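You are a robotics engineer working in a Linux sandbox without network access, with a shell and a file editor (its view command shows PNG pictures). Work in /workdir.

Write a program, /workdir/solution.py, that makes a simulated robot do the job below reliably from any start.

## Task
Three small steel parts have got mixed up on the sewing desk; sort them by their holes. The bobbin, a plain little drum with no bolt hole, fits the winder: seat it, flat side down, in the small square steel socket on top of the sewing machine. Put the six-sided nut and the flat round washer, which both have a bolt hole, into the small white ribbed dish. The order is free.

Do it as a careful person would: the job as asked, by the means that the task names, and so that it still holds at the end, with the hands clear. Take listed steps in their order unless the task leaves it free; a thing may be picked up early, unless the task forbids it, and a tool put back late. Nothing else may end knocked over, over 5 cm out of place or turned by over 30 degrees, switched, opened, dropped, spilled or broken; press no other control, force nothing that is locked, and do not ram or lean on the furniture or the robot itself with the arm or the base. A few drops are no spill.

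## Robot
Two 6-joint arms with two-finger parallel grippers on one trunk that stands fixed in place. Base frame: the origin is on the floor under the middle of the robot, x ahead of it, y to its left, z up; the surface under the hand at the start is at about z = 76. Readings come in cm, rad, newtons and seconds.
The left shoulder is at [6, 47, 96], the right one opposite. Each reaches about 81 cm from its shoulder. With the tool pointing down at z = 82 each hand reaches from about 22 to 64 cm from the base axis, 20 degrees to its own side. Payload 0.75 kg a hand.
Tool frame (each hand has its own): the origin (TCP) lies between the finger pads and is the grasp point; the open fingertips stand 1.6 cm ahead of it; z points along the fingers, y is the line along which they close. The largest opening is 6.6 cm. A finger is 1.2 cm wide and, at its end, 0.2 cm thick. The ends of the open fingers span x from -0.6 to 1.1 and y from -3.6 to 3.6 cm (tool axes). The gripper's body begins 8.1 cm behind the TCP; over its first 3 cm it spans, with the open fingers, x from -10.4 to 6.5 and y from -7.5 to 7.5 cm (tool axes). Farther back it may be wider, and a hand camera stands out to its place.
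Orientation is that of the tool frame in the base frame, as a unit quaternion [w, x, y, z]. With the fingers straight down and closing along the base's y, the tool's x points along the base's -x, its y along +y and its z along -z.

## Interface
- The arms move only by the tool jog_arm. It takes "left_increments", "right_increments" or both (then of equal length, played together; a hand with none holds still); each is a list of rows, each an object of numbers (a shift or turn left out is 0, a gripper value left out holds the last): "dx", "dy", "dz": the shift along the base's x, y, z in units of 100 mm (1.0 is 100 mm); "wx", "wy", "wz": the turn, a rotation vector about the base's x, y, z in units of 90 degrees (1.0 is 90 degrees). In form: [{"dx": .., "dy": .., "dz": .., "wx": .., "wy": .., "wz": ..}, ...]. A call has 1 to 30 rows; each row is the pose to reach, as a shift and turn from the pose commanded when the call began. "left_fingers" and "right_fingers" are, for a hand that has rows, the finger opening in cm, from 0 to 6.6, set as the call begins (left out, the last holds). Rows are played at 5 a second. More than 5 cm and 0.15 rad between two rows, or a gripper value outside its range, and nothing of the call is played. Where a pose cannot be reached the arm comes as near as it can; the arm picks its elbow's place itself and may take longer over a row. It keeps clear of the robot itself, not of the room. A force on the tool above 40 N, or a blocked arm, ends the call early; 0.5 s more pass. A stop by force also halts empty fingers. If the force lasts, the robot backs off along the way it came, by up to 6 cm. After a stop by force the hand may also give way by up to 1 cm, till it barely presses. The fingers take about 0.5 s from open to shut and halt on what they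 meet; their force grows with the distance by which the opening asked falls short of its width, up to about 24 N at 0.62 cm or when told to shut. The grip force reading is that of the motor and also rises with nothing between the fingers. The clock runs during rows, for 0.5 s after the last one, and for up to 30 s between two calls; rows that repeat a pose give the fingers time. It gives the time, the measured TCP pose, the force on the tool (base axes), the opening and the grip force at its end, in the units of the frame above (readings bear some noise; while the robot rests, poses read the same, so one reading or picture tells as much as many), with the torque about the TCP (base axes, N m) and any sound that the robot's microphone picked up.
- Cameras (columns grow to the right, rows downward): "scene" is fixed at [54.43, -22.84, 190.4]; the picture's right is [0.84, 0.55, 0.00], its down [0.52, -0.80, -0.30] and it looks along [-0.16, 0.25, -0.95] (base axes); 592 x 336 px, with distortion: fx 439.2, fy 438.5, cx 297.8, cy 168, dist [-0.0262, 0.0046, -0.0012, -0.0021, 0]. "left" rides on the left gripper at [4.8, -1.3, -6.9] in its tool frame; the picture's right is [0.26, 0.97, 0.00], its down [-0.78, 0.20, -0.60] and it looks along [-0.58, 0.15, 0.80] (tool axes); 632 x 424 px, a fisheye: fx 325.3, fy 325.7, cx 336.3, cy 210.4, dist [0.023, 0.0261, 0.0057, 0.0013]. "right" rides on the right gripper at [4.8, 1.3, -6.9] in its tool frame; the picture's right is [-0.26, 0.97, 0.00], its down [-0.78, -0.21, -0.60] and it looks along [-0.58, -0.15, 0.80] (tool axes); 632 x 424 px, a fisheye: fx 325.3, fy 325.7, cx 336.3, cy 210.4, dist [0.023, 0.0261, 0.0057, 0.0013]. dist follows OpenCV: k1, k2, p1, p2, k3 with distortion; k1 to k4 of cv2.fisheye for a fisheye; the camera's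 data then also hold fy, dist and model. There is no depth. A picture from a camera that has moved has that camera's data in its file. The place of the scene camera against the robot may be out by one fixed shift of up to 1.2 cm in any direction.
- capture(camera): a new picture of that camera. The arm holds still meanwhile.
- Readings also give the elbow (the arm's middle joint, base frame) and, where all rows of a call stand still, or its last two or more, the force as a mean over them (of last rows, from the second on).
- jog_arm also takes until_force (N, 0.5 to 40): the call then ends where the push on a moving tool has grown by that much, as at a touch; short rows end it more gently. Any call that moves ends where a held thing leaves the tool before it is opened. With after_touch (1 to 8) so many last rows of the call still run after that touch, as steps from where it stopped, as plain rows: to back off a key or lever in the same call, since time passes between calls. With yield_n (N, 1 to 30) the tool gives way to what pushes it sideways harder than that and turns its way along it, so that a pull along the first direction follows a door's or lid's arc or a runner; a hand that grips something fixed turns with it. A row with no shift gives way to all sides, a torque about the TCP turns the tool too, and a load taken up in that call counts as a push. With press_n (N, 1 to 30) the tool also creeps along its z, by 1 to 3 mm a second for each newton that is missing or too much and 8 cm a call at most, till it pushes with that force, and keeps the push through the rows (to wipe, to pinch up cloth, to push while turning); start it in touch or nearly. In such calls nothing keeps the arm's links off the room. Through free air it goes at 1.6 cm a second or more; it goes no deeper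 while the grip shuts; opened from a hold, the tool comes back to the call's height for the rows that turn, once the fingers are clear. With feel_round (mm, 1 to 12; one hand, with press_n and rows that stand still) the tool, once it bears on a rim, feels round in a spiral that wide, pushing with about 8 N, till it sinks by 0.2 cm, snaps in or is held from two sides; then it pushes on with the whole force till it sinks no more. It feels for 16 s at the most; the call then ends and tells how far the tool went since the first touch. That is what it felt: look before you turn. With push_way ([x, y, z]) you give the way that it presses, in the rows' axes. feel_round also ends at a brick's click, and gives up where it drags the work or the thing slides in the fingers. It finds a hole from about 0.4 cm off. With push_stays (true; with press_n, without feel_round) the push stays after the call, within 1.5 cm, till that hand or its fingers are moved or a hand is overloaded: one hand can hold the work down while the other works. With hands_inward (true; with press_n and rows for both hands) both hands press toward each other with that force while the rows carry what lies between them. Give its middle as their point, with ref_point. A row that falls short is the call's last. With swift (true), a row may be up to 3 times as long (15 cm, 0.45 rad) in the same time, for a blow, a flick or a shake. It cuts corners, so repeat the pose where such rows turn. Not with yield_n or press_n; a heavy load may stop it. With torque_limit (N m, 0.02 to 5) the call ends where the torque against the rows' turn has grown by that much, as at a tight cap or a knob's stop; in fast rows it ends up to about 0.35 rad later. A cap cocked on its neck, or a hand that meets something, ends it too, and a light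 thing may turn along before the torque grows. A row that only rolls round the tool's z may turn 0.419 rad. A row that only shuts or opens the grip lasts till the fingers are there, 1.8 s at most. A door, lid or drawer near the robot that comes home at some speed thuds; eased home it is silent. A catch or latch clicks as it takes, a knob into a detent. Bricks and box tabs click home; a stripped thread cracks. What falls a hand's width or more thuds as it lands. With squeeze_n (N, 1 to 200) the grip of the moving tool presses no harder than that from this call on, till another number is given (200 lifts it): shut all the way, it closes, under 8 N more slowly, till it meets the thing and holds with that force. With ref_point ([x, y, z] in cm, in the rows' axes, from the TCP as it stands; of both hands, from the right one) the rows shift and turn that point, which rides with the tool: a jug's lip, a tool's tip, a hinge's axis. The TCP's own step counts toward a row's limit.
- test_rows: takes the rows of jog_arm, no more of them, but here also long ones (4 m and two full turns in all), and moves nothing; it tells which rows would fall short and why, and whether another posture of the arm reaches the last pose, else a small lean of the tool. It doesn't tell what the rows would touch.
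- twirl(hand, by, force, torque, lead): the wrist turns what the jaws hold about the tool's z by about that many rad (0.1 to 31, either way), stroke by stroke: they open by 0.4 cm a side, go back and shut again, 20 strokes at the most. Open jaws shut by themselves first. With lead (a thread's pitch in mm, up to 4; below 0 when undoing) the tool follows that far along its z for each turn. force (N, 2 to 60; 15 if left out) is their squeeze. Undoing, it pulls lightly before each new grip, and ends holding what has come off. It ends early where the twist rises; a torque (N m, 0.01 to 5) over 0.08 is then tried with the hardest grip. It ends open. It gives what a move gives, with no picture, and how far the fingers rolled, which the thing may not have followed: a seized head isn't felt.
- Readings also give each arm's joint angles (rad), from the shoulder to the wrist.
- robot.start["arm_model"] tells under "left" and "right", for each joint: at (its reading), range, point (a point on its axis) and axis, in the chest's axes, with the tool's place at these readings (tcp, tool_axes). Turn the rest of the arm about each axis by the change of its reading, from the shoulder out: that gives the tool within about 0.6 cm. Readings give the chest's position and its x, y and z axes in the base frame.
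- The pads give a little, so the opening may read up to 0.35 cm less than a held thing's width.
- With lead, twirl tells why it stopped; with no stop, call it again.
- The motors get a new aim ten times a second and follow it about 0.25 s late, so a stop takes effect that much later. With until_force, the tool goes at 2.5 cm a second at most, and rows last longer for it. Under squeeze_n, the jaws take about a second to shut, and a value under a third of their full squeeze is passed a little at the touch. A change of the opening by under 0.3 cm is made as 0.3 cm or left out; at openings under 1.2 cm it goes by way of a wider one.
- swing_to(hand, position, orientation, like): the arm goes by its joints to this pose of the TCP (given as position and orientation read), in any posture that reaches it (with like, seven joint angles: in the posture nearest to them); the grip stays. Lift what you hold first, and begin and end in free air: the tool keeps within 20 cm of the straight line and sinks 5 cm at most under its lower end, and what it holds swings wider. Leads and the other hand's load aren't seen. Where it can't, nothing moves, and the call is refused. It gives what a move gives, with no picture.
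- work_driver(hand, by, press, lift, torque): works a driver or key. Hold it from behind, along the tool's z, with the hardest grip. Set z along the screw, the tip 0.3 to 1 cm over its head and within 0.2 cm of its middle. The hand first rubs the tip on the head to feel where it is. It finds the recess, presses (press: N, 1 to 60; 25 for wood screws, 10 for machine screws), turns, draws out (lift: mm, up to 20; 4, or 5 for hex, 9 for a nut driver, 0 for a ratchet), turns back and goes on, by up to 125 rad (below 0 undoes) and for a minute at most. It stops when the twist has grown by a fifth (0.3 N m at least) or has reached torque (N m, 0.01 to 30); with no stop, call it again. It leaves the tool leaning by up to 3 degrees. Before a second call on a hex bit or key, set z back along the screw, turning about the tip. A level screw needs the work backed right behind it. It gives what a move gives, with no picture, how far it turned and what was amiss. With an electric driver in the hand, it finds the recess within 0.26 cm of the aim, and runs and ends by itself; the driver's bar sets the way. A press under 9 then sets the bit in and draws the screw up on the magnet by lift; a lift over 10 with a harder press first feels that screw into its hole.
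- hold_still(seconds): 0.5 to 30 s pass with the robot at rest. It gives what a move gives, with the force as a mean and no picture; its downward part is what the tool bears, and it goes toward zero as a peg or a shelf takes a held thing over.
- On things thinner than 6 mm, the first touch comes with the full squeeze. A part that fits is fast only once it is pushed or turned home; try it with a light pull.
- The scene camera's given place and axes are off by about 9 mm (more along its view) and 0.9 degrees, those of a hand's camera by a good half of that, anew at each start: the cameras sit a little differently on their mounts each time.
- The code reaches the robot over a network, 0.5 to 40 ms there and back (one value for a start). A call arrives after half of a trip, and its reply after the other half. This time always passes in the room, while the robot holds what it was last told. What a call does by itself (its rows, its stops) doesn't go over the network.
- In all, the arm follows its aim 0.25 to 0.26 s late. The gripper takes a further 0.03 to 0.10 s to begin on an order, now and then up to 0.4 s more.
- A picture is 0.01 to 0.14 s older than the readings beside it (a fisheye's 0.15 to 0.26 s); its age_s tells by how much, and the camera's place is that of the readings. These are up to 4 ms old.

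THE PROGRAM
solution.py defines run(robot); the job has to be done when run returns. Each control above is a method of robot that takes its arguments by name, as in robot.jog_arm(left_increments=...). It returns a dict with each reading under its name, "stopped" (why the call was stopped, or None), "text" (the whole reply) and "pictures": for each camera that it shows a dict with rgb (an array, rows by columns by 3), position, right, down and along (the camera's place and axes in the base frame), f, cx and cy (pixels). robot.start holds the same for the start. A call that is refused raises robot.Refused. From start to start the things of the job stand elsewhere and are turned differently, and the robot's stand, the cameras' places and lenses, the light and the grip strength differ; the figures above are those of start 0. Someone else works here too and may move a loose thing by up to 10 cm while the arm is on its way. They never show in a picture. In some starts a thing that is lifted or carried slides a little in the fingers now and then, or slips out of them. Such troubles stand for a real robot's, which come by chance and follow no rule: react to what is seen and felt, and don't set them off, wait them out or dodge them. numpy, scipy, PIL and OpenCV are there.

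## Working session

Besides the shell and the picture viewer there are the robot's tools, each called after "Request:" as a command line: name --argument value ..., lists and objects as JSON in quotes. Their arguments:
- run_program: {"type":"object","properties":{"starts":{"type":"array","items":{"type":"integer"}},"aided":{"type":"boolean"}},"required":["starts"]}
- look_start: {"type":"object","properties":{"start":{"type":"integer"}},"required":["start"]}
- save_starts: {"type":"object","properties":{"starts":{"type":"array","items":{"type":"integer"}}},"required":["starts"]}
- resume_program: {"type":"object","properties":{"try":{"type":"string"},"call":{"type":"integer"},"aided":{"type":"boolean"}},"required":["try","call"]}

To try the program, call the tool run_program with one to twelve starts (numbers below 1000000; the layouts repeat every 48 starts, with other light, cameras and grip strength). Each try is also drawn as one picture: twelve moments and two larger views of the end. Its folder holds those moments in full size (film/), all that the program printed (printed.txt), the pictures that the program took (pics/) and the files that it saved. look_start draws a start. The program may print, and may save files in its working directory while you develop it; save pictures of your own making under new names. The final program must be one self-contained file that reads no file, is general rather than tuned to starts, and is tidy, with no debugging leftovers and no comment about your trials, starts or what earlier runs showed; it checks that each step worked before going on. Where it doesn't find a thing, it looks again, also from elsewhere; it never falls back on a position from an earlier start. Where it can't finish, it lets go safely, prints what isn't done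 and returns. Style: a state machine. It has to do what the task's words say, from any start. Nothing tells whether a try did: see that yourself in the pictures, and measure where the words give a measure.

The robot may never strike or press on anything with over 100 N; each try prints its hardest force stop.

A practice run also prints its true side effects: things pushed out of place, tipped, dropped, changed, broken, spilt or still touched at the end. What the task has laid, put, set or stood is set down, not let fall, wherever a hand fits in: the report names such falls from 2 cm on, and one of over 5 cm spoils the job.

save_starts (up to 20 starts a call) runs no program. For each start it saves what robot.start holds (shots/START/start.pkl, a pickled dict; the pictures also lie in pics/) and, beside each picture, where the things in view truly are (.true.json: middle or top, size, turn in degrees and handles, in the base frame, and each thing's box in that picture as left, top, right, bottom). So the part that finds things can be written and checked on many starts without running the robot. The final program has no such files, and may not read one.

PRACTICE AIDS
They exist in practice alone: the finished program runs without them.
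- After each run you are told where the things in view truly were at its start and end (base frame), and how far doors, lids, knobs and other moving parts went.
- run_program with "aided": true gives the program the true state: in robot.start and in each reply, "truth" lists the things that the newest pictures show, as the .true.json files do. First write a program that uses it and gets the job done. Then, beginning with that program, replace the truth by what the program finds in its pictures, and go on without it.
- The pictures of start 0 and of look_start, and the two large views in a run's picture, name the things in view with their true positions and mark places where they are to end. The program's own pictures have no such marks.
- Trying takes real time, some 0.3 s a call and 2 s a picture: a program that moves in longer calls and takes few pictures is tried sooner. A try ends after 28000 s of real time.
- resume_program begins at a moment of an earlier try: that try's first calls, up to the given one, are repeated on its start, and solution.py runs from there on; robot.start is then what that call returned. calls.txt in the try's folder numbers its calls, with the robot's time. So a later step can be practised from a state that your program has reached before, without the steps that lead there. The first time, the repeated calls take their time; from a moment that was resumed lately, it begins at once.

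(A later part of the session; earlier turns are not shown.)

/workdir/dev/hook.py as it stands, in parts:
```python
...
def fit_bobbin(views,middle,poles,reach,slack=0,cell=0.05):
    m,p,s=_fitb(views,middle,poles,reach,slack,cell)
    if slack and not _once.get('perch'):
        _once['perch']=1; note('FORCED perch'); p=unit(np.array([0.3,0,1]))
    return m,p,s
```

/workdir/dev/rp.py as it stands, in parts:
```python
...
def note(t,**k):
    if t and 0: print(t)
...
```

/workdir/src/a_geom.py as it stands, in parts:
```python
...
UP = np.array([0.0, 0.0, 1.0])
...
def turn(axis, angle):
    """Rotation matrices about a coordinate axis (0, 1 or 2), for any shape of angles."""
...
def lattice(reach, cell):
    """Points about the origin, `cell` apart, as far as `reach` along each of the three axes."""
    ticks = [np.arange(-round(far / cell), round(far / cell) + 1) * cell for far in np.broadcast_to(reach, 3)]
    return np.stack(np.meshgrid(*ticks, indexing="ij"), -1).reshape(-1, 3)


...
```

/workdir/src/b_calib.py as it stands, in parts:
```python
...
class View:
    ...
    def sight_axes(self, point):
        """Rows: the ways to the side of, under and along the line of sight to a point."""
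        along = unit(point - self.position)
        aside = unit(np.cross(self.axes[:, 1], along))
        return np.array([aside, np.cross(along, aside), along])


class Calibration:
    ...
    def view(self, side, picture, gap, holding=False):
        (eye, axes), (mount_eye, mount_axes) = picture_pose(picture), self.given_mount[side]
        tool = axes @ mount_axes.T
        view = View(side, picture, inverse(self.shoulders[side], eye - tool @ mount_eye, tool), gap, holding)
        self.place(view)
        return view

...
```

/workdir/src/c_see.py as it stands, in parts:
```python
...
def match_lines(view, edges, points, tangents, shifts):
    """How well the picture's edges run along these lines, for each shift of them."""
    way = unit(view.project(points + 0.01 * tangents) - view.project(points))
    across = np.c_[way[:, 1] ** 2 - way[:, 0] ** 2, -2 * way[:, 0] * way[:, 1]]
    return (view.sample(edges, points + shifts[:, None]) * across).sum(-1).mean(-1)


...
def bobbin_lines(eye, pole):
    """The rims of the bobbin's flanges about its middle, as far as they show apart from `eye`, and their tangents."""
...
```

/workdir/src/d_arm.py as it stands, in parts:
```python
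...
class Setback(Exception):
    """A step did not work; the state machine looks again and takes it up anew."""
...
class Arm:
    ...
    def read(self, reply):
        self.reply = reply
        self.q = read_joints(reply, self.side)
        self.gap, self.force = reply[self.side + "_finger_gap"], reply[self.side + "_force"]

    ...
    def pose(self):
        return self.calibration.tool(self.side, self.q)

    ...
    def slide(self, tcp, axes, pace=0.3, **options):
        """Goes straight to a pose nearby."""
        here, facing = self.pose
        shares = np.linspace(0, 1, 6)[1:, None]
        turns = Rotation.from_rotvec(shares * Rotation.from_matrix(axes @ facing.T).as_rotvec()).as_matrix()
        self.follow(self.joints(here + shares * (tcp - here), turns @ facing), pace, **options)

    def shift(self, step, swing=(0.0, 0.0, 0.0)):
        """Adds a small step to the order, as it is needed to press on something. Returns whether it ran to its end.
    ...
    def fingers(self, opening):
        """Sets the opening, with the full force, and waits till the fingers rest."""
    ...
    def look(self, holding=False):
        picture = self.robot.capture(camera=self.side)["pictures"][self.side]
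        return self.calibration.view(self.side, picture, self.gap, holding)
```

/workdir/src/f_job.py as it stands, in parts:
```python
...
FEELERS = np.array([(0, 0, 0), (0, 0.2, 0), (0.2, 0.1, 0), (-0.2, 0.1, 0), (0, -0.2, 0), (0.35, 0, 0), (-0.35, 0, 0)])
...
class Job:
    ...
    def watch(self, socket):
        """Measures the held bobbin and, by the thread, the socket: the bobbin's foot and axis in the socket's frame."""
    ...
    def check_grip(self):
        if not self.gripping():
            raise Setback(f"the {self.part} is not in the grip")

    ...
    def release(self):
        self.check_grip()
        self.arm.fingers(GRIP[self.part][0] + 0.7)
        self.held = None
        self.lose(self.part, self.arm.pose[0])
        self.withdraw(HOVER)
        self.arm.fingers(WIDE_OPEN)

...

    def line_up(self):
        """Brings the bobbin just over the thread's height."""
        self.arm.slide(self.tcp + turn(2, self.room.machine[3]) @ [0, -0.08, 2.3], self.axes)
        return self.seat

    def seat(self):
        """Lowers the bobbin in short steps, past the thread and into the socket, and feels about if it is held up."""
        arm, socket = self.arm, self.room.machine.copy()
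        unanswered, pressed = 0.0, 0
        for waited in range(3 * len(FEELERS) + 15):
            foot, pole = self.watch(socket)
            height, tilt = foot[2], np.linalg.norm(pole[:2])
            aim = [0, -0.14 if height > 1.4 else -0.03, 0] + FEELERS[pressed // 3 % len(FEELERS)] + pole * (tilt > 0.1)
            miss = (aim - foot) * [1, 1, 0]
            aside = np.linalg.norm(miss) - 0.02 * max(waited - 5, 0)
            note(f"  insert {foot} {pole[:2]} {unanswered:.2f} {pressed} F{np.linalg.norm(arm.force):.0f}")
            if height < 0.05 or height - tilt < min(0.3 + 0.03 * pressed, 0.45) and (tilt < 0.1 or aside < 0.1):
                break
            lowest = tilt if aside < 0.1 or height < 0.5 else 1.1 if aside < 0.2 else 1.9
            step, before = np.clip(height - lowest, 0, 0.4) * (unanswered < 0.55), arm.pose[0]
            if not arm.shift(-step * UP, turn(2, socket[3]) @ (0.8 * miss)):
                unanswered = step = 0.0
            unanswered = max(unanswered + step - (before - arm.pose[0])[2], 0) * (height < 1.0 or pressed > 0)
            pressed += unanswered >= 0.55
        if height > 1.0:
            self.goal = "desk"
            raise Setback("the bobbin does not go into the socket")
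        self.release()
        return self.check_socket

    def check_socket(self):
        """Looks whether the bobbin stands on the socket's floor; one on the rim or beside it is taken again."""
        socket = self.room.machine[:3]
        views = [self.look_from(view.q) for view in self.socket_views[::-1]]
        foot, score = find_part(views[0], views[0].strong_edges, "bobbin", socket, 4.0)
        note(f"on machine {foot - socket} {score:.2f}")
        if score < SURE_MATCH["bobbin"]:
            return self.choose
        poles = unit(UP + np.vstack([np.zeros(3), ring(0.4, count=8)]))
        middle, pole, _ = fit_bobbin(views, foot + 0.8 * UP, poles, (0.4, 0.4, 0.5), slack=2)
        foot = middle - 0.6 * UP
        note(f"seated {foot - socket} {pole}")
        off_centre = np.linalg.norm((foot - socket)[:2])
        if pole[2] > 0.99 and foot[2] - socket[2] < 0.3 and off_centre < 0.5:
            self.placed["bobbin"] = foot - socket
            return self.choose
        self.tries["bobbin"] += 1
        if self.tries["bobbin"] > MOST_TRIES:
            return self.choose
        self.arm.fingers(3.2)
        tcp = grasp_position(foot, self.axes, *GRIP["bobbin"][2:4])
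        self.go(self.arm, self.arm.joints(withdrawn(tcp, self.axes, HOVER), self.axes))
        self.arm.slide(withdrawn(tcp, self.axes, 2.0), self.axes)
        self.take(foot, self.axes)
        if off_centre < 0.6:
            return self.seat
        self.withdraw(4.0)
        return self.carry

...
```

```bash
cd /workdir && cat src/c_see.py src/d_arm.py
```

```text
# ---------------------------------------------------------------- the things of the job (cm)

class Shape:
    """An upright body on its foot: an outline with its outward normals, and a height."""

    def __init__(self, radius, height, hole=0.0, corners=0, foot=None, band=0.35):
        self.radius, self.height, self.hole, self.corners, self.band = radius, height, hole, corners, band
        self.taper = 1.0 if foot is None else foot / radius
        self.normals = self.outline = ring(1.0)
        if corners:
            faces = ring(1.0, count=corners)
            along = np.linspace(-0.75, 0.75, 48 // corners)[:, None, None] * np.tan(np.pi / corners)
            self.outline = (faces + along * np.cross(UP, faces)).reshape(-1, 3)
            self.normals = np.tile(faces, (len(along), 1))
        self.outline = self.outline * radius

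    def top(self, eye):
        return self.outline + self.height * UP, self.normals

    def silhouette(self, eye):
        top, foot = self.outline + self.height * UP, self.outline * self.taper
        slope = self.radius * (1 - self.taper) / self.height
        facing = ((eye - top) * (self.normals - slope * UP)).sum(1) > 0
        return np.where(facing[:, None], foot, top), self.normals


SHAPES = {"bobbin": Shape(1.05, 1.2), "nut": Shape(0.865, 0.8, hole=0.43, corners=6, band=0.3),
          "washer": Shape(1.5, 0.2, hole=0.52), "dish": Shape(4.5, 4.6, foot=4.1, band=0.8)}
PARTS = ("bobbin", "nut", "washer")
FLANGES = np.array([-0.59, -0.47, 0.47, 0.59])
DISH_FLOOR, DISH_WALL = 0.8, 4.0
SOCKET_INNER, SOCKET_OUTER, SOCKET_WALL = 1.25, 1.55, 0.6

# The sewing machine in a frame at its socket's floor: x from front to back, y toward the needle.
MACHINE_HEIGHT = 26.0
MACHINE_MARKS = (("teal", (1.8, -7.2, -6.0)), ("teal", (-5.2, -0.5, -10.0)), ("teal", (3.7, -3.5, 0.7)),
                 ("red", (3.1, 16.0, 2.5)), ("red", (-7.0, -2.0, -22.8)), ("green", (-3.4, 25.0, -9.0)))
MACHINE_BOXES = (((-6.2, -6.0, -26.0), (9.8, 30.0, -20.0)), ((-4.2, -5.5, -20.0), (7.8, 5.2, 0.0)),
                 ((-2.9, 5.0, -8.0), (6.5, 29.3, 0.0)), ((-3.9, 21.0, -20.0), (7.0, 29.3, 0.0)),
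                 ((-1.9, -8.8, -9.7), (5.5, -5.5, -2.3)), ((-6.4, -2.2, -11.7), (-4.0, 1.2, -8.3)),
                 ((-7.8, -3.5, -24.0), (-6.0, -0.5, -21.6)), ((2.7, -4.7, 0.0), (4.7, -2.3, 1.5)),
                 ((1.4, 14.2, 0.0), (4.8, 17.8, 5.2)), ((-0.25, 1.1, 1.45), (-0.15, 28.0, 1.55)))
# A taut thread ends just over the socket's edge.
THREAD = np.linspace((-0.2, 0.97, 1.5), (-0.2, 5.97, 1.5), 26)


# ---------------------------------------------------------------- finding things in pictures

def paint(rgb, colour):
    red, green, blue = np.moveaxis(rgb.astype(np.float32) + 6, -1, 0)
    return np.float32({"teal": (np.minimum(green, blue) > 1.2 * red) & (blue > 0.8 * green) & (green > 0.8 * blue),
                       "red": (red > 1.6 * green) & (blue > 0.8 * green),
                       "green": (green > 1.15 * red) & (green > 1.25 * blue)}[colour])


def plane(centre, half, cell):
    """A level grid of points; rows go along y and columns along x."""
    ticks = np.arange(-round(half / cell), round(half / cell) + 1) * cell
    return centre + np.stack(np.meshgrid(ticks, ticks, [0.0]), -1)[:, :, 0]


def fit_edges(views, signal, edges, pose, spread, reaches, band, least_seen=0.7):
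    """Shifts and turns a body (pose: x, y, z, yaw) till its edges lie where the signal rises outward.

    Returns the pose, how well the signal across the edges follows a clean step (up to 1) and that step's size.
    """
    first, pose, spread = np.array(pose, float), np.array(pose, float), np.array(spread, float)
    images = [getattr(view, signal) for view in views]
    ticks = np.linspace(-1, 1, 31)

    def traces():
        rot = turn(2, pose[3])
        for view, image in zip(views, images):
            arms, normals = (a @ rot.T for a in edges((view.position - pose[:3]) @ rot))
            sight = pose[:3] + arms - view.position
            pixel = np.linalg.norm(sight, axis=1) / view.focal[0] / np.linalg.norm(
                np.cross(unit(sight), normals), axis=1)
            yield view, image, arms, normals, sight, pixel

    def across(view, image, arms, normals, offsets):
        return view.sample(image, (pose[:3] + arms)[:, None] + offsets[..., None] * normals[:, None])

    for reach in reaches:
        rows, found, weights = [], [], []
        for view, image, arms, normals, sight, pixel in traces():
            span, half = np.maximum(reach, 3 * pixel)[:, None], np.maximum(0.03, 1.3 * pixel)[:, None]
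            rise = (across(view, image, arms, normals, ticks * span + half)
                    - across(view, image, arms, normals, ticks * span - half))
            rise = np.maximum(rise, 0) * across(view, view.free, arms, normals, ticks * span).min(1, keepdims=True)
            peak = ticks[(rise * (1 - 0.6 * ticks ** 2)).argmax(1)][:, None]
            near = rise ** 2 * (np.abs(ticks - peak) * span <= half + span / 15)
            offset = (near * ticks * span).sum(1) / (near.sum(1) + 1e-9)
            strength = np.minimum(rise.max(1) / (np.percentile(rise.max(1), 60) + 1e-6), 1)
            row = np.c_[normals[:, :2], -(normals * sight).sum(1) / sight[:, 2], np.cross(arms, normals)[:, 2]]
            rows.append(row / pixel[:, None])
            found.append(offset / pixel)
            weights.append(strength ** 2 / 4)
        rows, found, weights = np.vstack(rows) * spread, np.concatenate(found), np.concatenate(weights)
        step = np.zeros(4)
        for width in (8, 4, 2, 1.2, 1.2):
            trust = weights / (1 + ((found - rows @ step) / width) ** 2)
            step = np.linalg.solve(rows.T @ (rows * trust[:, None]) + np.eye(4),
                                   rows.T @ (trust * found) + (first - pose) / spread)
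        pose += step * spread

    likeness, size = [], []
    for view, image, arms, normals, _, pixel in traces():
        offsets = np.tile(ticks * band, (len(arms), 1))
        seen = across(view, view.free, arms, normals, offsets).min(1) > 0.5
        if seen.mean() > least_seen:
            values = across(view, image, arms, normals, offsets)[seen].ravel()
            ideal = np.tanh(offsets / (1.3 * pixel[:, None]))[seen].ravel()
            shared = np.mean((values - values.mean()) * ideal)
            likeness.append(shared / (values.std() * ideal.std() + 1e-6))
            size.append(2 * shared / ideal.var())
    return pose, max(likeness, default=0.0), max(size, default=0.0)


def pale_spots(view, height, inner, outer, cell):
    """Places at that height where a pale patch about as big as `inner` lies amid wood."""
    points = plane(np.r_[view.position[:2], height], 1.2 * (view.position[2] - height) + outer, cell)
    warm, free = view.sample(view.warmth, points), view.sample(view.free, points)
    size = round(outer / cell)
    radius = np.hypot(*np.mgrid[-size:size + 1, -size:size + 1]) * cell

    def mean(where):
        kernel = np.float32(where) / where.sum()
        seen = cv2.filter2D(free, -1, kernel)
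        return cv2.filter2D(warm * free, -1, kernel) / (seen + 1e-3), seen

    (inside, seen), (around, _) = mean(radius <= inner), mean((radius > 0.8 * outer) & (radius <= outer))
    drop = (around - inside) * (seen > 0.6)
    peaks = (drop == cv2.dilate(drop, np.ones((size, size)))) & (around > 0.1) & (drop > 0.25 * around)
    return points[peaks]


def has_dark_hole(view, pose, height):
    centre, rim = (view.sample(view.brightness, pose[:3] + ring(r, height)).mean() for r in (0.18, 0.68))
    return rim - centre > 0.22


def fit_on_desk(view, name, place, least_seen=0.7):
    """Fits one thing near a place on the desk. Returns its pose and a score, which is 0 if it is something else."""
    shape = SHAPES[name]
    edges = shape.top if name == "nut" else shape.silhouette
    reaches = (0.6, 0.3, 0.15) if name in PARTS else (2.0, 1.0, 0.4)
    fits = [fit_edges([view], "warmth", edges, np.r_[place, yaw], (2, 2, 1e-3, 1), reaches, shape.band, least_seen)
            for yaw in (np.radians([0, 20, 40]) if shape.corners else [0])]
    pose, score, size = max(fits, key=lambda fit: fit[1])
    if name in ("nut", "bobbin") and has_dark_hole(view, pose, shape.height) != (name == "nut"):
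        return pose, 0.0
    if name == "washer":
        hole, face = (view.sample(view.warmth, pose[:3] + ring(r, shape.height)).mean() for r in (0.2, 1.0))
        score *= hole - face > 0.3 * size
    return pose, score * (size > 0.08)


def sightings(view, desk):
    """All that looks like a part or the dish in a view, as (name, pose, score)."""
    found = []
    for spot in pale_spots(view, desk + 0.7, 1.1, 2.4, 0.15):
        fits = [(name, *fit_on_desk(view, name, np.r_[spot[:2], desk])) for name in PARTS]
        found.append(max(fits, key=lambda fit: fit[2]))
    for spot in pale_spots(view, desk + 2.3, 4.0, 6.5, 0.4):
        found.append(("dish", *fit_on_desk(view, "dish", np.r_[spot[:2], desk])))
    return [fit for fit in found if fit[2] > 0.6]


def find_machine(views, height, cell=0.5):
    """The socket's pose by a vote of the machine's coloured knobs, and how many of them agree."""
    points = plane(np.zeros(3), 100, cell)
    votes = []
    for colour, mark in MACHINE_MARKS:
        level = points + (height + mark[2]) * UP
        hits = sum(view.sample(cv2.dilate(paint(view.rgb, colour) * view.free, np.ones((3, 3))), level)
                   for view in views)
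        seen = sum(view.sample(view.free, level) for view in views)
        votes.append(cv2.GaussianBlur(np.minimum(hits / (0.5 * seen + 1), 1), None, 0.7 / cell))
    best = np.zeros(4), 0.0
    for yaw in np.radians(np.arange(-180, 180, 1.5)):
        total = sum(cv2.warpAffine(vote, np.c_[np.eye(2), -(turn(2, yaw) @ mark)[:2] / cell], vote.shape)
                    for vote, (_, mark) in zip(votes, MACHINE_MARKS))
        if total.max() > best[1]:
            best = np.r_[points.reshape(-1, 3)[total.argmax(), :2], height, yaw], total.max()
    return best


def fit_socket(views, pose, reach, depth, cell=0.02):
    """Lays the inner and outer lines of the socket's rim on the pictures' edges. Returns a pose and a strength."""
    rot, shifts = turn(2, pose[3]), np.arange(-reach, reach + cell / 2, cell)
    ticks, length = np.arange(-reach - 2, reach + 2, cell), np.linspace(-1, 1, 25) * max(1.2 - reach, 0.6)
    lines = np.array([-SOCKET_OUTER, -SOCKET_INNER, SOCKET_INNER, SOCKET_OUTER])
    best = pose, 0.0
    for lift in np.arange(-depth, depth + 0.01, 0.04):
        centre, totals = pose[:3] + (SOCKET_WALL + lift) * UP, []
        for across, along in (rot.T[:2], rot.T[1::-1]):
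            points = centre + ticks[:, None, None] * across + length[:, None] * along
            total = 0
            for view in views:
                profile = view.sample(view.brightness, points).mean(1)
                seen = ndimage.minimum_filter1d(view.sample(view.free, points).min(1), 9)
                edge = np.abs(ndimage.gaussian_filter1d(profile, 0.02 / cell, order=1)) / cell * seen
                edge = np.sqrt(ndimage.gaussian_filter1d(edge, 0.05 / cell))
                total = total + np.interp(shifts[:, None] + lines, ticks, edge).mean(1) / len(views)
            totals.append(total)
        strength = np.mean(np.max(totals, 1))
        if strength > best[1]:
            best = pose + np.r_[rot @ np.r_[shifts[np.argmax(totals, 1)], lift], 0], strength
    return best


def match_lines(view, edges, points, tangents, shifts):
    """How well the picture's edges run along these lines, for each shift of them."""
    way = unit(view.project(points + 0.01 * tangents) - view.project(points))
    across = np.c_[way[:, 1] ** 2 - way[:, 0] ** 2, -2 * way[:, 0] * way[:, 1]]
    return (view.sample(edges, points + shifts[:, None]) * across).sum(-1).mean(-1)


def find_thread(view, tip, yaw, reach):
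    """The point on the line of sight to the thread's end that is as far off as `tip`, and the thread's contrast."""
    ticks, sight = np.arange(-0.375, 0.4, 0.05), view.sight_axes(tip)
    thread = ticks[:, None] * turn(2, yaw)[:, 1]
    for far, cell in ((reach, 0.04), (0.05, 0.01)):
        tips = tip + lattice((far, far, 0), cell) @ sight
        contrast = view.sample(view.redness, tips[:, None] + thread) @ np.sign(ticks) / 8
        tip = tips[contrast.argmax()]
    return tip, contrast.max()


def bobbin_lines(eye, pole):
    """The rims of the bobbin's flanges about its middle, as far as they show apart from `eye`, and their tangents."""
    frame = Rotation.align_vectors([pole], [UP])[0].as_matrix()
    points, eye = np.vstack([ring(1.02, z, 32) for z in FLANGES]), eye @ frame
    shares = (FLANGES[:, None] - points[:, 2]) / (eye[2] - points[:, 2])
    crossings = (points + shares[..., None] * (eye - points))[..., :2]
    points = points[~((shares > 0) & (np.linalg.norm(crossings, axis=2) < 1.08)).any(0)]
    return points @ frame.T, np.cross(UP, points) @ frame.T


def fit_bobbin(views, middle, poles, reach, slack=0, cell=0.05):
    """Finds the bobbin near `middle`, its axis along one of the poles. Returns its middle, its axis and a score.

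    The first pole is the likely one. The reach counts along the first view's sight axes, and the views may disagree
    by `slack` cells.
    """
    shifts, shape = lattice(reach, cell) @ views[0].sight_axes(middle), [2 * round(far / cell) + 1 for far in reach]
    scores = np.zeros((len(poles), len(shifts)))
    scores[0] += 0.04
    for view in views:
        for score, pole in zip(scores, poles):
            points, tangents = bobbin_lines(view.position - middle, pole)
            match = (match_lines(view, view.strong_edges, middle + points, tangents, shifts) - 0.1) * len(points) / 70
            match = ndimage.maximum_filter(match.reshape(shape), (2 * slack + 1, 2 * slack + 1, 1))
            score += match.ravel() / len(views)
    pole, shift = np.unravel_index((scores - 0.15 * (shifts ** 2).sum(1)).argmax(), scores.shape)
    return middle + shifts[shift], poles[pole], scores[pole, shift]


def find_part(view, edges, name, centre, reach):
    """The best match for a part lying flat on a level surface near `centre`: its foot and a score."""
    shape, shifts = SHAPES[name], lattice((reach, reach, 0), 0.06)
    shifts = shifts[np.linalg.norm(shifts, axis=1) <= reach]
    outline = np.vstack([shape.outline * size for size in (1, shape.hole / shape.radius) if size]) + shape.height * UP
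    tangents = np.resize(np.cross(UP, shape.normals), outline.shape)
    scores = np.max([match_lines(view, edges, centre + outline @ rot, tangents @ rot, shifts)
                     for rot in turn(2, np.radians(np.arange(0, 60, 12) if shape.corners else [0]))], 0)
    return centre + shifts[scores.argmax()], scores.max()


# ---------------------------------------------------------------- moving an arm

class Setback(Exception):
    """A step did not work; the state machine looks again and takes it up anew."""


class Stop(Setback):
    """The robot ended a move early."""


class Arm:
    """Moves one arm along joint paths. Each joint trails its order by a dead band, which is learnt and added."""

    def __init__(self, robot, side, calibration):
        self.robot, self.side, self.calibration, self.shoulder = robot, side, calibration, SHOULDER[side]
        self.band = np.radians([[-0.2, -1.9, -0.9, -0.2, -0.3, -0.2], [0.2, 0.0, 0.1, 0.2, 0.4, 0.2]])
        self.read(robot.start)
        self.order = None

    def read(self, reply):
        self.reply = reply
        self.q = read_joints(reply, self.side)
        self.gap, self.force = reply[self.side + "_finger_gap"], reply[self.side + "_force"]

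    @property
    def pose(self):
        return self.calibration.tool(self.side, self.q)

    def joints(self, tcp, axes):
        return self.calibration.joints(self.side, tcp, axes)

    def anchor(self):
        """Rows count from the last order, which is unknown at the start and after a stop: this sets it anew."""
        self.order = self.q + self.band.mean(0)
        tcp, axes = forward(self.shoulder, self.order)
        try:
            self.read(self.robot.swing_to(hand=self.side, position=tcp.tolist(),
                                          orientation=np.roll(Rotation.from_matrix(axes).as_quat(), 1).tolist(),
                                          like=list(self.reply[self.side + "_joint angles"])))
        except self.robot.Refused:
            self.order = self.q.copy()

    def rows(self, orders):
        (here, facing), (there, turned) = forward(self.shoulder, self.order), forward(self.shoulder, orders)
        steps = np.c_[(there - here) / 10, Rotation.from_matrix(turned @ facing.T).as_rotvec() / (np.pi / 2)]
        return [dict(zip(("dx", "dy", "dz", "wx", "wy", "wz"), map(float, step))) for step in steps]

    def lengths(self, path):
        """The steps of a joint path, in units of the longest row that is played."""
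        tcp, axes = forward(self.shoulder, path)
        angles = Rotation.from_matrix(axes[1:] @ np.swapaxes(axes[:-1], 1, 2)).magnitude()
        return np.max([np.linalg.norm(np.diff(tcp, axis=0), axis=1) / 4.2, angles / 0.13,
                       np.abs(np.diff(path, axis=0)).max(1) / 0.12], 0)

    def play(self, orders, **options):
        path = np.vstack([self.order, orders])
        pieces = np.ceil(self.lengths(path) + 1e-6).astype(int)
        orders = np.vstack([np.linspace(a, b, n + 1)[1:] for a, b, n in zip(path, path[1:], pieces)])
        for part in np.array_split(orders, -(-len(orders) // 30)):
            self.read(self.robot.jog_arm(**{self.side + "_increments": self.rows(part)}, **options))
            self.order = part[-1]
            if self.reply["stopped"] or "out of reach" in self.reply["text"]:
                reason = self.reply["stopped"] or "out of reach"
                self.anchor()
                raise Stop(f"the {self.side} arm was stopped ({reason})")

    def follow(self, waypoints, pace=0.8, learn=0.6, **options):
        """Eases through the joint waypoints; `pace` is the top speed as a share of the longest row."""
        start, path = self.q, np.vstack([self.q, waypoints])
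        if not np.isfinite(path).all():
            raise Setback(f"a pose is out of the {self.side} arm's reach")
        path = np.vstack([np.linspace(a, b, 6, endpoint=False) for a, b in zip(path, path[1:])] + [path[-1]])
        travelled = np.r_[0, np.cumsum(self.lengths(path) + 1e-9)]
        count = int(travelled[-1] / pace) + 5
        speeds = np.minimum(np.minimum(np.arange(1, count + 1), np.arange(count, 0, -1) ** 1.5 / 2), 4)
        marks = np.cumsum(speeds) / speeds.sum() * travelled[-1]
        goals = np.stack([np.interp(marks, travelled, joint) for joint in path.T], 1)
        lead, way, turning, orders = self.order - start, np.zeros(6), start, []
        still = np.abs(path - start).max(0) < np.radians(0.06)
        for goal in np.where(still, start, goals):
            way = np.where(np.abs(goal - turning) > np.radians(0.05), np.sign(goal - turning), way)
            turning = np.where((goal - turning) * way > 0, goal, turning)
            lead = np.where(way > 0, self.band[1], np.where(way < 0, self.band[0], lead))
            orders.append(goal + lead)
        self.play(orders + orders[-1:] * 2, **options)
        change = np.clip(np.where(way == 0, 0, self.order - self.q - lead), -0.02, 0.02)
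        far = np.abs(path - start).max(0) > np.radians(2)
        self.band += learn * change * np.maximum([way < 0, way > 0], far)

    def slide(self, tcp, axes, pace=0.3, **options):
        """Goes straight to a pose nearby."""
        here, facing = self.pose
        shares = np.linspace(0, 1, 6)[1:, None]
        turns = Rotation.from_rotvec(shares * Rotation.from_matrix(axes @ facing.T).as_rotvec()).as_matrix()
        self.follow(self.joints(here + shares * (tcp - here), turns @ facing), pace, **options)

    def shift(self, step, swing=(0.0, 0.0, 0.0)):
        """Adds a small step to the order, as it is needed to press on something. Returns whether it ran to its end.

        `swing` is a further, level step that the wrist makes alone, which sticks less than the large joints do.
        """
        tcp, axes = forward(self.shoulder, self.order)
        tilt = np.cross(axes[:, 2], swing - UP * (swing @ axes[:, 2]) / axes[2, 2]) / WRIST_TO_TCP
        order = inverse(self.shoulder, tcp + step + swing, Rotation.from_rotvec(tilt).as_matrix() @ axes)
        if not np.isfinite(order).all():
            raise Setback(f"a pose is out of the {self.side} arm's reach")
        try:
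            self.play([order] * 3)
        except Stop:
            return False
        return True

    def fingers(self, opening):
        """Sets the opening, with the full force, and waits till the fingers rest."""
        for attempt in range(4):
            before = self.gap
            try:
                self.play([self.order] * 3, squeeze_n=FULL_SQUEEZE, **{self.side + "_fingers": float(opening)})
            except Stop:
                continue
            if abs(self.gap - opening) < 0.15 or attempt and abs(self.gap - before) < 0.05:
                break

    def look(self, holding=False):
        picture = self.robot.capture(camera=self.side)["pictures"][self.side]
        return self.calibration.view(self.side, picture, self.gap, holding)
```

```bash
cd /workdir && cp -r src src_025 && cat dev/dp.py && cat build.sh final.sh && ls dev && cat dev/rec.py && cat dev/path.py && sed -n 1,200p src/b_calib.py | grep -n "def \|class "
```

```text
from lib0 import *
D=pickle.load(open('/tmp/de.pkl','rb'))
def rim_lines(yaw):
    along=np.linspace(-1,1,12)[:,None];pts=[];tan=[]
    for n in ring(1,count=4):
        t=np.cross(UP,n)
        for half in (SOCKET_INNER,SOCKET_OUTER):
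            pts.append(n*half+along*t*(half-0.15)+SOCKET_WALL*UP);tan.append(np.tile(t,(12,1)))
    r=turn(2,yaw);return np.vstack(pts)@r.T,np.vstack(tan)@r.T
def best(view,edges,c,pts,tan,reach,cell,prior=0):
    loc=np.stack(np.meshgrid(*[np.arange(-r,r+1e-6,k) for r,k in zip(reach,cell)],indexing='ij'),-1).reshape(-1,3)
    sh=loc@view.sight_axes(c);s=match_lines(view,edges,c+pts,tan,sh)-prior*loc[:,2]**2
    return loc[s.argmax()],s.max()
rows=[]
for d in D:
    cal=Calibration(d['start'],SH,76.);cal.x=d['x'];so=d['so'];Rm=turn(2,so[3]);res=[]
    for it in d['items'][:3]:
        if it['true'][2]<1.5: continue
        v=cal.view(it['side'],it['pic'],it['gap'],True);tcp,ax=cal.tool(v.side,v.q)
        middle=tcp+ax@it['held']+.6*UP
        m,pole,sc=fit_bobbin([v],middle,[UP],(0.4,0.4,0))
        exp=so[:3]+Rm@THREAD[0];tip,c=find_thread(v,exp,so[3],0.5);sock=so[:3]+tip-exp
        est=(m-.6*UP-sock)@Rm;sight=v.sight_axes(m)[2]@Rm;err=(est-it['true'])@sight
        r=[err]
        for e in (v.strong_edges,v.all_edges):
            p,t=bobbin_lines(v.position-m,UP);b,sb=best(v,e,m,p,t,(.08,.08,.7),(.01,.01,.035))
            p,t=rim_lines(so[3]);ok=v.sample(v.free,(sock+p)[None])[0]>.5
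            s,ss=best(v,e,sock,p[ok],t[ok],(.12,.12,.7),(.015,.015,.035))
            r+=[b[2],s[2],ss]
        res.append(r+[ok.mean(),-sight[2]])
    if res: rows.append(np.mean(res,0));print(d['run'][1:],rows[-1],np.std(res,0)[[1,2,4,5]])
R=np.array(rows);np.save('/tmp/R.npy',R)
for name,m in (('shallow',R[:,-1]<.7),('steep',R[:,-1]>.7)):
    X=R[m];print(name,len(X),'std',X[:,0].std(),'strong',np.mean(X[:,0]+X[:,1]-X[:,2]),np.std(X[:,0]+X[:,1]-X[:,2]),'all',np.mean(X[:,0]+X[:,4]-X[:,5]),np.std(X[:,0]+X[:,4]-X[:,5]))
    for cols in ([1,2],[4,5],[1,5]):
        A=np.c_[X[:,cols],np.ones(len(X))];w=np.linalg.lstsq(A,X[:,0],rcond=None)[0];print('  ',cols,w,np.std(X[:,0]-A@w))
#!/bin/bash
cd /workdir; cat src/*.py "$@" > solution.py
#!/bin/bash
cd /workdir; cat src/*.py | grep -v '^ *note(' > solution.py
ba.py
ba2.py
base.py
cam.py
crop.py
de.py
dishc.py
dp.py
drops.py
err.py
exp1.py
exp2.py
exp3.py
exp4.py
ff.py
fit.py
geo.py
geo2.py
grip.py
grips.py
hand.py
hook.py
hook2.py
ins.py
jt.py
jts.py
kin.py
layouts.py
lib.py
lib0.py
load.py
mach.py
mkins.py
mont.py
mt.py
ov.py
path.py
rec.py
rel.py
rp.py
series.py
slides.py
strip.py
summ.py
survey0.py
t11.py
t12.py
t13.py
t14.py
t15.py
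t16.py
t17.py
t18.py
t19.py
t20.py
t21.py
t22.py
t23.py
t24.py
t25.py
t26.py
t27.py
t28.py
t29.py
t30.py
t31.py
t32.py
t33.py
t34.py
t35.py
t36.py
t37.py
t38.py
tcal.py
tcal2.py
tcal3.py
terr.py
thr.py
tl.py
tmach.py
tov.py
tpatch.py
tpatch2.py
tplan.py
tsee.py
tsock.py
ttip.py
vw.py


# ---- development only
import pickle as _pk, traceback as _tb, time as _time
np.set_printoptions(precision=2,suppress=True,linewidth=200)
_R=[None];_F=[None]
def note(text,**data):
    if text is not None: _F[0].write('[%d] %s\n'%(len(_R[0].log)-1,text));_F[0].flush()
    elif 'state' in data: _F[0].write('[%d] == %s\n'%(len(_R[0].log)-1,data['state']))
    _R[0].notes.append((len(_R[0].log)-1,text,data))
class _Rec:
    def __init__(s,r): s._r=r; s.start=r.start; s.Refused=r.Refused; s.log=[('start',{},r.start)]; s.notes=[]
    def __getattr__(s,n):
        f=getattr(s._r,n)
        def g(**k):
            try: rep=f(**k)
            except s.Refused as e:
                s.log.append((n,k,'REFUSED '+str(e))); raise
            s.log.append((n,k,rep)); return rep
        return g
    def save(s):
        out=[]
        for n,k,rep in s.log:
            if isinstance(rep,dict) and rep.get('pictures'):
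                rep=dict(rep); rep['pictures']={c:dict(p,rgb=cv2.imencode('.png',p['rgb'])[1]) for c,p in rep['pictures'].items()}
            out.append((n,k,rep))
        _pk.dump(out,open('rec.pkl','wb'));_pk.dump(s.notes,open('notes.pkl','wb'))
def _init(s,*a):
    Exception.__init__(s,*a); note('SETBACK %s'%a[0])
Setback.__init__=_init
_run=run
def run(robot):
    r=_R[0]=_Rec(robot);_F[0]=open('notes.txt','w')
    try: _run(r)
    except Exception: _F[0].write(_tb.format_exc());raise
    finally: r.save();_F[0].close()
from lib0 import *
# compact insertion log: true foot per step
for d in sorted(glob.glob(f'/workdir/runs/{sys.argv[1]}*'),key=lambda s:int(s.split('start')[1])):
    L=pickle.load(open(d+'/rec.pkl','rb'));N=pickle.load(open(d+'/notes.pkl','rb'));so=[x['socket'] for k,_,x in N if 'socket' in x]
    if not so: continue
    Rm=turn(2,so[-1][3]);tr=lambda r,n:[x for x in r.get('truth',[]) if x['name']==NM[n]];S=[tr(r,'socket')[0]['top'] for _,_,r in L if isinstance(r,dict) and tr(r,'socket')][-1]
    o=d.split('start')[1]+' lean '+[t for k,t,_ in N if t and t.startswith('down')][-1].split()[-1]+':'
    for k,t,_ in N:
        if t and ('insert' in t or 'seated' in t) and tr(L[k][2],'bobbin'):
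            b=tr(L[k][2],'bobbin')[0];p=(np.array(b['centre'])-S-.6*UP)@Rm;o+=' %s%.0f,%.0f,%.0f%s'%('=>' if 'seated' in t else '',*(p*10+.01),'t%d'%b['tilt'] if b['tilt']>3 else '')
    print(o.replace('-0,','0,'))
5:class View:
8:    def __init__(self, side, picture, q, gap, holding):
17:    def warmth(self):
23:    def redness(self):
28:    def brightness(self):
32:    def strong_edges(self):
36:    def all_edges(self):
39:    def edges(self, faint, full):
47:    def pixels(self, local):
53:    def local_rays(self, pixels):
61:    def project(self, points):
64:    def rays(self, pixels):
67:    def sample(self, image, points):
72:    def pick(image, pixels):
76:    def sight_axes(self, point):
83:class Calibration:
88:    def __init__(self, start, shoulders, desk):
100:    def desk(self):
103:    def offsets(self, side, x=None):
106:    def mount(self, side, x=None):
111:    def tool(self, side, q, x=None):
115:    def joints(self, side, position, axes):
119:    def camera(self, side, q, x=None):
123:    def view(self, side, picture, gap, holding=False):
130:    def place(self, view):
140:    def add(self, view):
159:    def misfits(self, x, matches):
180:    def solve(self, widths):
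```

```bash
cd /workdir && python - <<'EOF'
p='src/f_job.py';s=open(p).read()
a=s.index('    def line_up(self):');b=s.index('    def check_socket(self):')
s=s[:a]+'''    def line_up(self):
        """Brings the bobbin just over the thread's height and measures how it sits in the fingers."""
        self.arm.slide(self.tcp + turn(2, self.room.machine[3]) @ [0, -0.3, 2.3], self.axes)
        self.check_grip()
        view, (tcp, axes) = self.arm.look(), self.arm.pose
        middle = tcp + axes @ self.held + 0.6 * UP
        seen, _, score = fit_bobbin([view], middle, [UP], (0.4, 0.4, 0))
        note(f"gauge {seen - middle} {score:.2f} {gauge_bobbin(view, seen)}")
        if score > 0.14:
            self.held = self.held + (seen - middle + 0.6 * gauge_bobbin(view, seen)) @ axes
        return self.seat

    def seat(self):
        """Lowers the bobbin in short steps, round the thread's end and into the socket; feels about if it sticks."""
        arm, socket = self.arm, self.room.machine.copy()
        rot, unanswered, pressed, waited = turn(2, socket[3]), 0.0, 0, 0
        for _ in range(3 * len(FEELERS) + 20):
            foot, pole = self.watch(socket)
            height, tilt = foot[2], np.linalg.norm(pole[:2])
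            aim = [0, np.interp(height, (0.95, 1.35), (-0.05, -0.38)), 0] + FEELERS[pressed // 3 % len(FEELERS)]
            miss = (aim + pole * (tilt > 0.1) - foot) * [1, 1, 0]
            aside = np.linalg.norm(miss) - 0.02 * max(waited - 2, 0)
            note(f"  insert {foot} {pole[:2]} {unanswered:.2f} {pressed} F{np.linalg.norm(arm.force):.0f}")
            caught = height > 0.85 and tilt > 0.17
            landed = height - tilt < min(0.3 + 0.03 * pressed, 0.45) and (tilt < 0.1 or aside < 0.1)
            if caught or landed or height < 0.05:
                break
            if height > 1.35:
                lowest = 1.1 if aside < 0.13 else 1.9
            else:
                lowest = tilt if height < 0.5 or height < 1.05 and aside < 0.1 else 0.9
            step, before = np.clip(height - lowest, 0, 0.4) * (unanswered < 0.55), arm.pose[0]
            if not arm.shift(-step * UP, rot @ (0.8 * miss)):
                unanswered = step = 0.0
            unanswered = max(unanswered + step - (before - arm.pose[0])[2], 0) * (height < 1.0 or pressed > 0)
            pressed += unanswered >= 0.55
            waited = waited + 1 if step < 0.15 else 0
        if caught or height > 1.0:
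            arm.shift(0.2 * UP, rot @ [0, min(-0.35 - foot[1], 0), 0])
            self.goal = "desk"
            raise Setback("the bobbin does not go into the socket")
        self.release()
        return self.check_socket

'''+s[b:]
open(p,'w').write(s)
p='src/c_see.py';s=open(p).read()
s=s.replace('''def find_part(view, edges''','''def gauge_bobbin(view, middle):
    """The shift along the line of sight that gives an upright bobbin at `middle` its size in the picture."""
    sight, shifts = view.sight_axes(middle), lattice((0.08, 0.08, 0.2), 0.01) * [1, 1, 3.5]
    points, tangents = bobbin_lines(view.position - middle, UP)
    match = match_lines(view, view.strong_edges, middle + points, tangents, shifts @ sight)
    return shifts[match.argmax(), 2] * sight[2]


def find_part(view, edges''')
open(p,'w').write(s)
EOF
grep -n "def lattice" -A6 src/a_geom.py; grep -n "def withdrawn" -A8 src/*.py; sed -n 76,81p src/b_calib.py; cat dev/hook.py dev/hook2.py; cat dev/de.py; cat dev/tl.py; cat dev/summ.py
```

```text
51:def lattice(reach, cell):
52-    """Points about the origin, `cell` apart, as far as `reach` along each of the three axes."""
53-    ticks = [np.arange(-round(far / cell), round(far / cell) + 1) * cell for far in np.broadcast_to(reach, 3)]
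54-    return np.stack(np.meshgrid(*ticks, indexing="ij"), -1).reshape(-1, 3)
55-
56-
57-def box_points(low, high, spacing=2.5):
src/e_plan.py:5:def withdrawn(tcp, axes, distance):
src/e_plan.py-6-    """Where the tool is on its way in or out: first a little straight up, then back along the fingers."""
src/e_plan.py-7-    return tcp + min(distance, 1.2) * UP - max(distance - 1.2, 0) * axes[..., 2]
src/e_plan.py-8-
src/e_plan.py-9-
src/e_plan.py-10-def grasp_position(place, axes, tip_height, overlap):
src/e_plan.py-11-    """The TCP that puts the pads' lowest `overlap` cm beside a part, their lowest corner `tip_height` over its foot."""
src/e_plan.py-12-    pad = apply(axes[..., None, :, :], PAD)
src/e_plan.py-13-    lowest = pad[..., 2].min(-1, keepdims=True)
    def sight_axes(self, point):
        """Rows: the ways to the side of, under and along the line of sight to a point."""
        along = unit(point - self.position)
        aside = unit(np.cross(self.axes[:, 1], along))
        return np.array([aside, np.cross(along, aside), along])


# ---- experiment: force rarely used states
_seat,_fitb,_deliver=Job.seat,fit_bobbin,Job.deliver
_once={}
def seat(self):
    if not _once.get('seat'):
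        _once['seat']=1; self.goal='desk'; raise Setback('FORCED desk')
    return _seat(self)
Job.seat=seat
def fit_bobbin(views,middle,poles,reach,slack=0,cell=0.05):
    m,p,s=_fitb(views,middle,poles,reach,slack,cell)
    if slack and not _once.get('perch'):
        _once['perch']=1; note('FORCED perch'); p=unit(np.array([0.3,0,1]))
    return m,p,s

MOST_STEPS=15
from lib0 import *
import re
out=[]
for pre in sys.argv[1:]:
  for d in sorted(glob.glob(f'/workdir/runs/{pre}*'),key=lambda s:int(s.split('start')[1])):
    run=d[14:];L,cal,V,N=setup(run);so=[x['socket'] for k,_,x in N if 'socket' in x]
    if not so: continue
    so=so[-1];Rm=turn(2,so[3]);S=np.array([T(v,'socket') for v in V if T(v,'socket')][-1]['top']);E=[];items=[];last=None
    for v in V:
        txt=[t for k,t,_ in N if k==v.k and t and 'insert' in t]
        if txt and T(v,'bobbin'):
            if last and v.k>last+3: break
            last=v.k;b=T(v,'bobbin');est=np.array(re.findall(r'\[(.*?)\]',txt[0])[0].split(),float);true=(np.array(b['centre'])-S-.6*UP)@Rm
            if b['tilt']<4 and true[2]>0.9:
                E.append(est-true);held=[x['held'] for k,_,x in N if 'held' in x and k<v.k][-1]
                items.append(dict(pic=L[v.k][2]['pictures'][v.side],side=v.side,gap=v.gap,true=true,est=est,held=held,k=v.k))
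                sight=unit(so[:3]+UP*(true[2]+.6)-v.position)@Rm
    if not E: continue
    e=np.mean(E,0);out.append(dict(run=run,start={k:v for k,v in L[0][2].items()},x=cal.x,so=so,items=items))
    print(f"{run[4:]:9s} {v.side[0]} el{np.degrees(np.arcsin(-sight[2])):3.0f} n{len(E)} err {e} depth {e@sight:5.2f}",end=' | ' if len(out)%2 else '\n')
pickle.dump(out,open('/tmp/de.pkl','wb'))
from lib0 import *
import re
for pre in sys.argv[1:]:
  for d in sorted(glob.glob(f'/workdir/runs/{pre}*'),key=lambda s:int(s.split('start')[1])):
    L=pickle.load(open(d+'/rec.pkl','rb'));N=pickle.load(open(d+'/notes.pkl','rb'))
    tr=lambda r,n:[x for x in r.get('truth',[]) if x['name']==NM[n]];o=[]
    for k,t,_ in N:
        if t and 'insert' in t and tr(L[k][2],'bobbin'):
            v=[np.array(a.split(),float) for a in re.findall(r'\[(.*?)\]',t)]
            if len(v)<2: continue
            b=tr(L[k][2],'bobbin')[0];tilt=np.linalg.norm(v[1]);h=v[0][2]
            if (tilt>0.1 or b['tilt']>6) and h<0.8: o.append(f"h{h:.2f} t{tilt:.2f}/true h{b['centre'][2]-102.6:.1f} t{np.sin(np.radians(b['tilt'])):.2f}")
    if o: print(d[14:],'; '.join(o))
from lib0 import *
import re
def last(L,name):
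    for n,k,r in L[::-1]:
        if isinstance(r,dict):
            for x in r.get('truth',[]):
                if x['name']==NM[name]: return x
for d in sorted(glob.glob(f'/workdir/runs/{sys.argv[1]}_start*'),key=lambda s:int(s.split('start')[1])):
    L=pickle.load(open(d+'/rec.pkl','rb'));txt=open(d+'/notes.txt').read();o=d.split('start')[1]+': %d calls'%len(L)
    try:
        b,s,w,n,dd=[last(L,k) for k in('bobbin','socket','washer','nut','dish')]
        o+=' b %s t%s w %s n %s'%(np.array(b['centre'])-s['top'],b['tilt'],np.array(w['centre'])-dd['centre'],np.array(n['centre'])-dd['centre'])
    except Exception as e: pass
    o+=' ins %d lower %d'%(txt.count('  insert'),txt.count('  lower'))
    for m in re.findall(r'(\[\d+\] (?:SETBACK|shift) .{0,45}|\w+Error.*)',txt): o+='\n      '+m
    print(o)
```

```bash
cd /workdir && ./build.sh dev/rec.py && python -c "import solution" && echo ok
```

```text
ok
```

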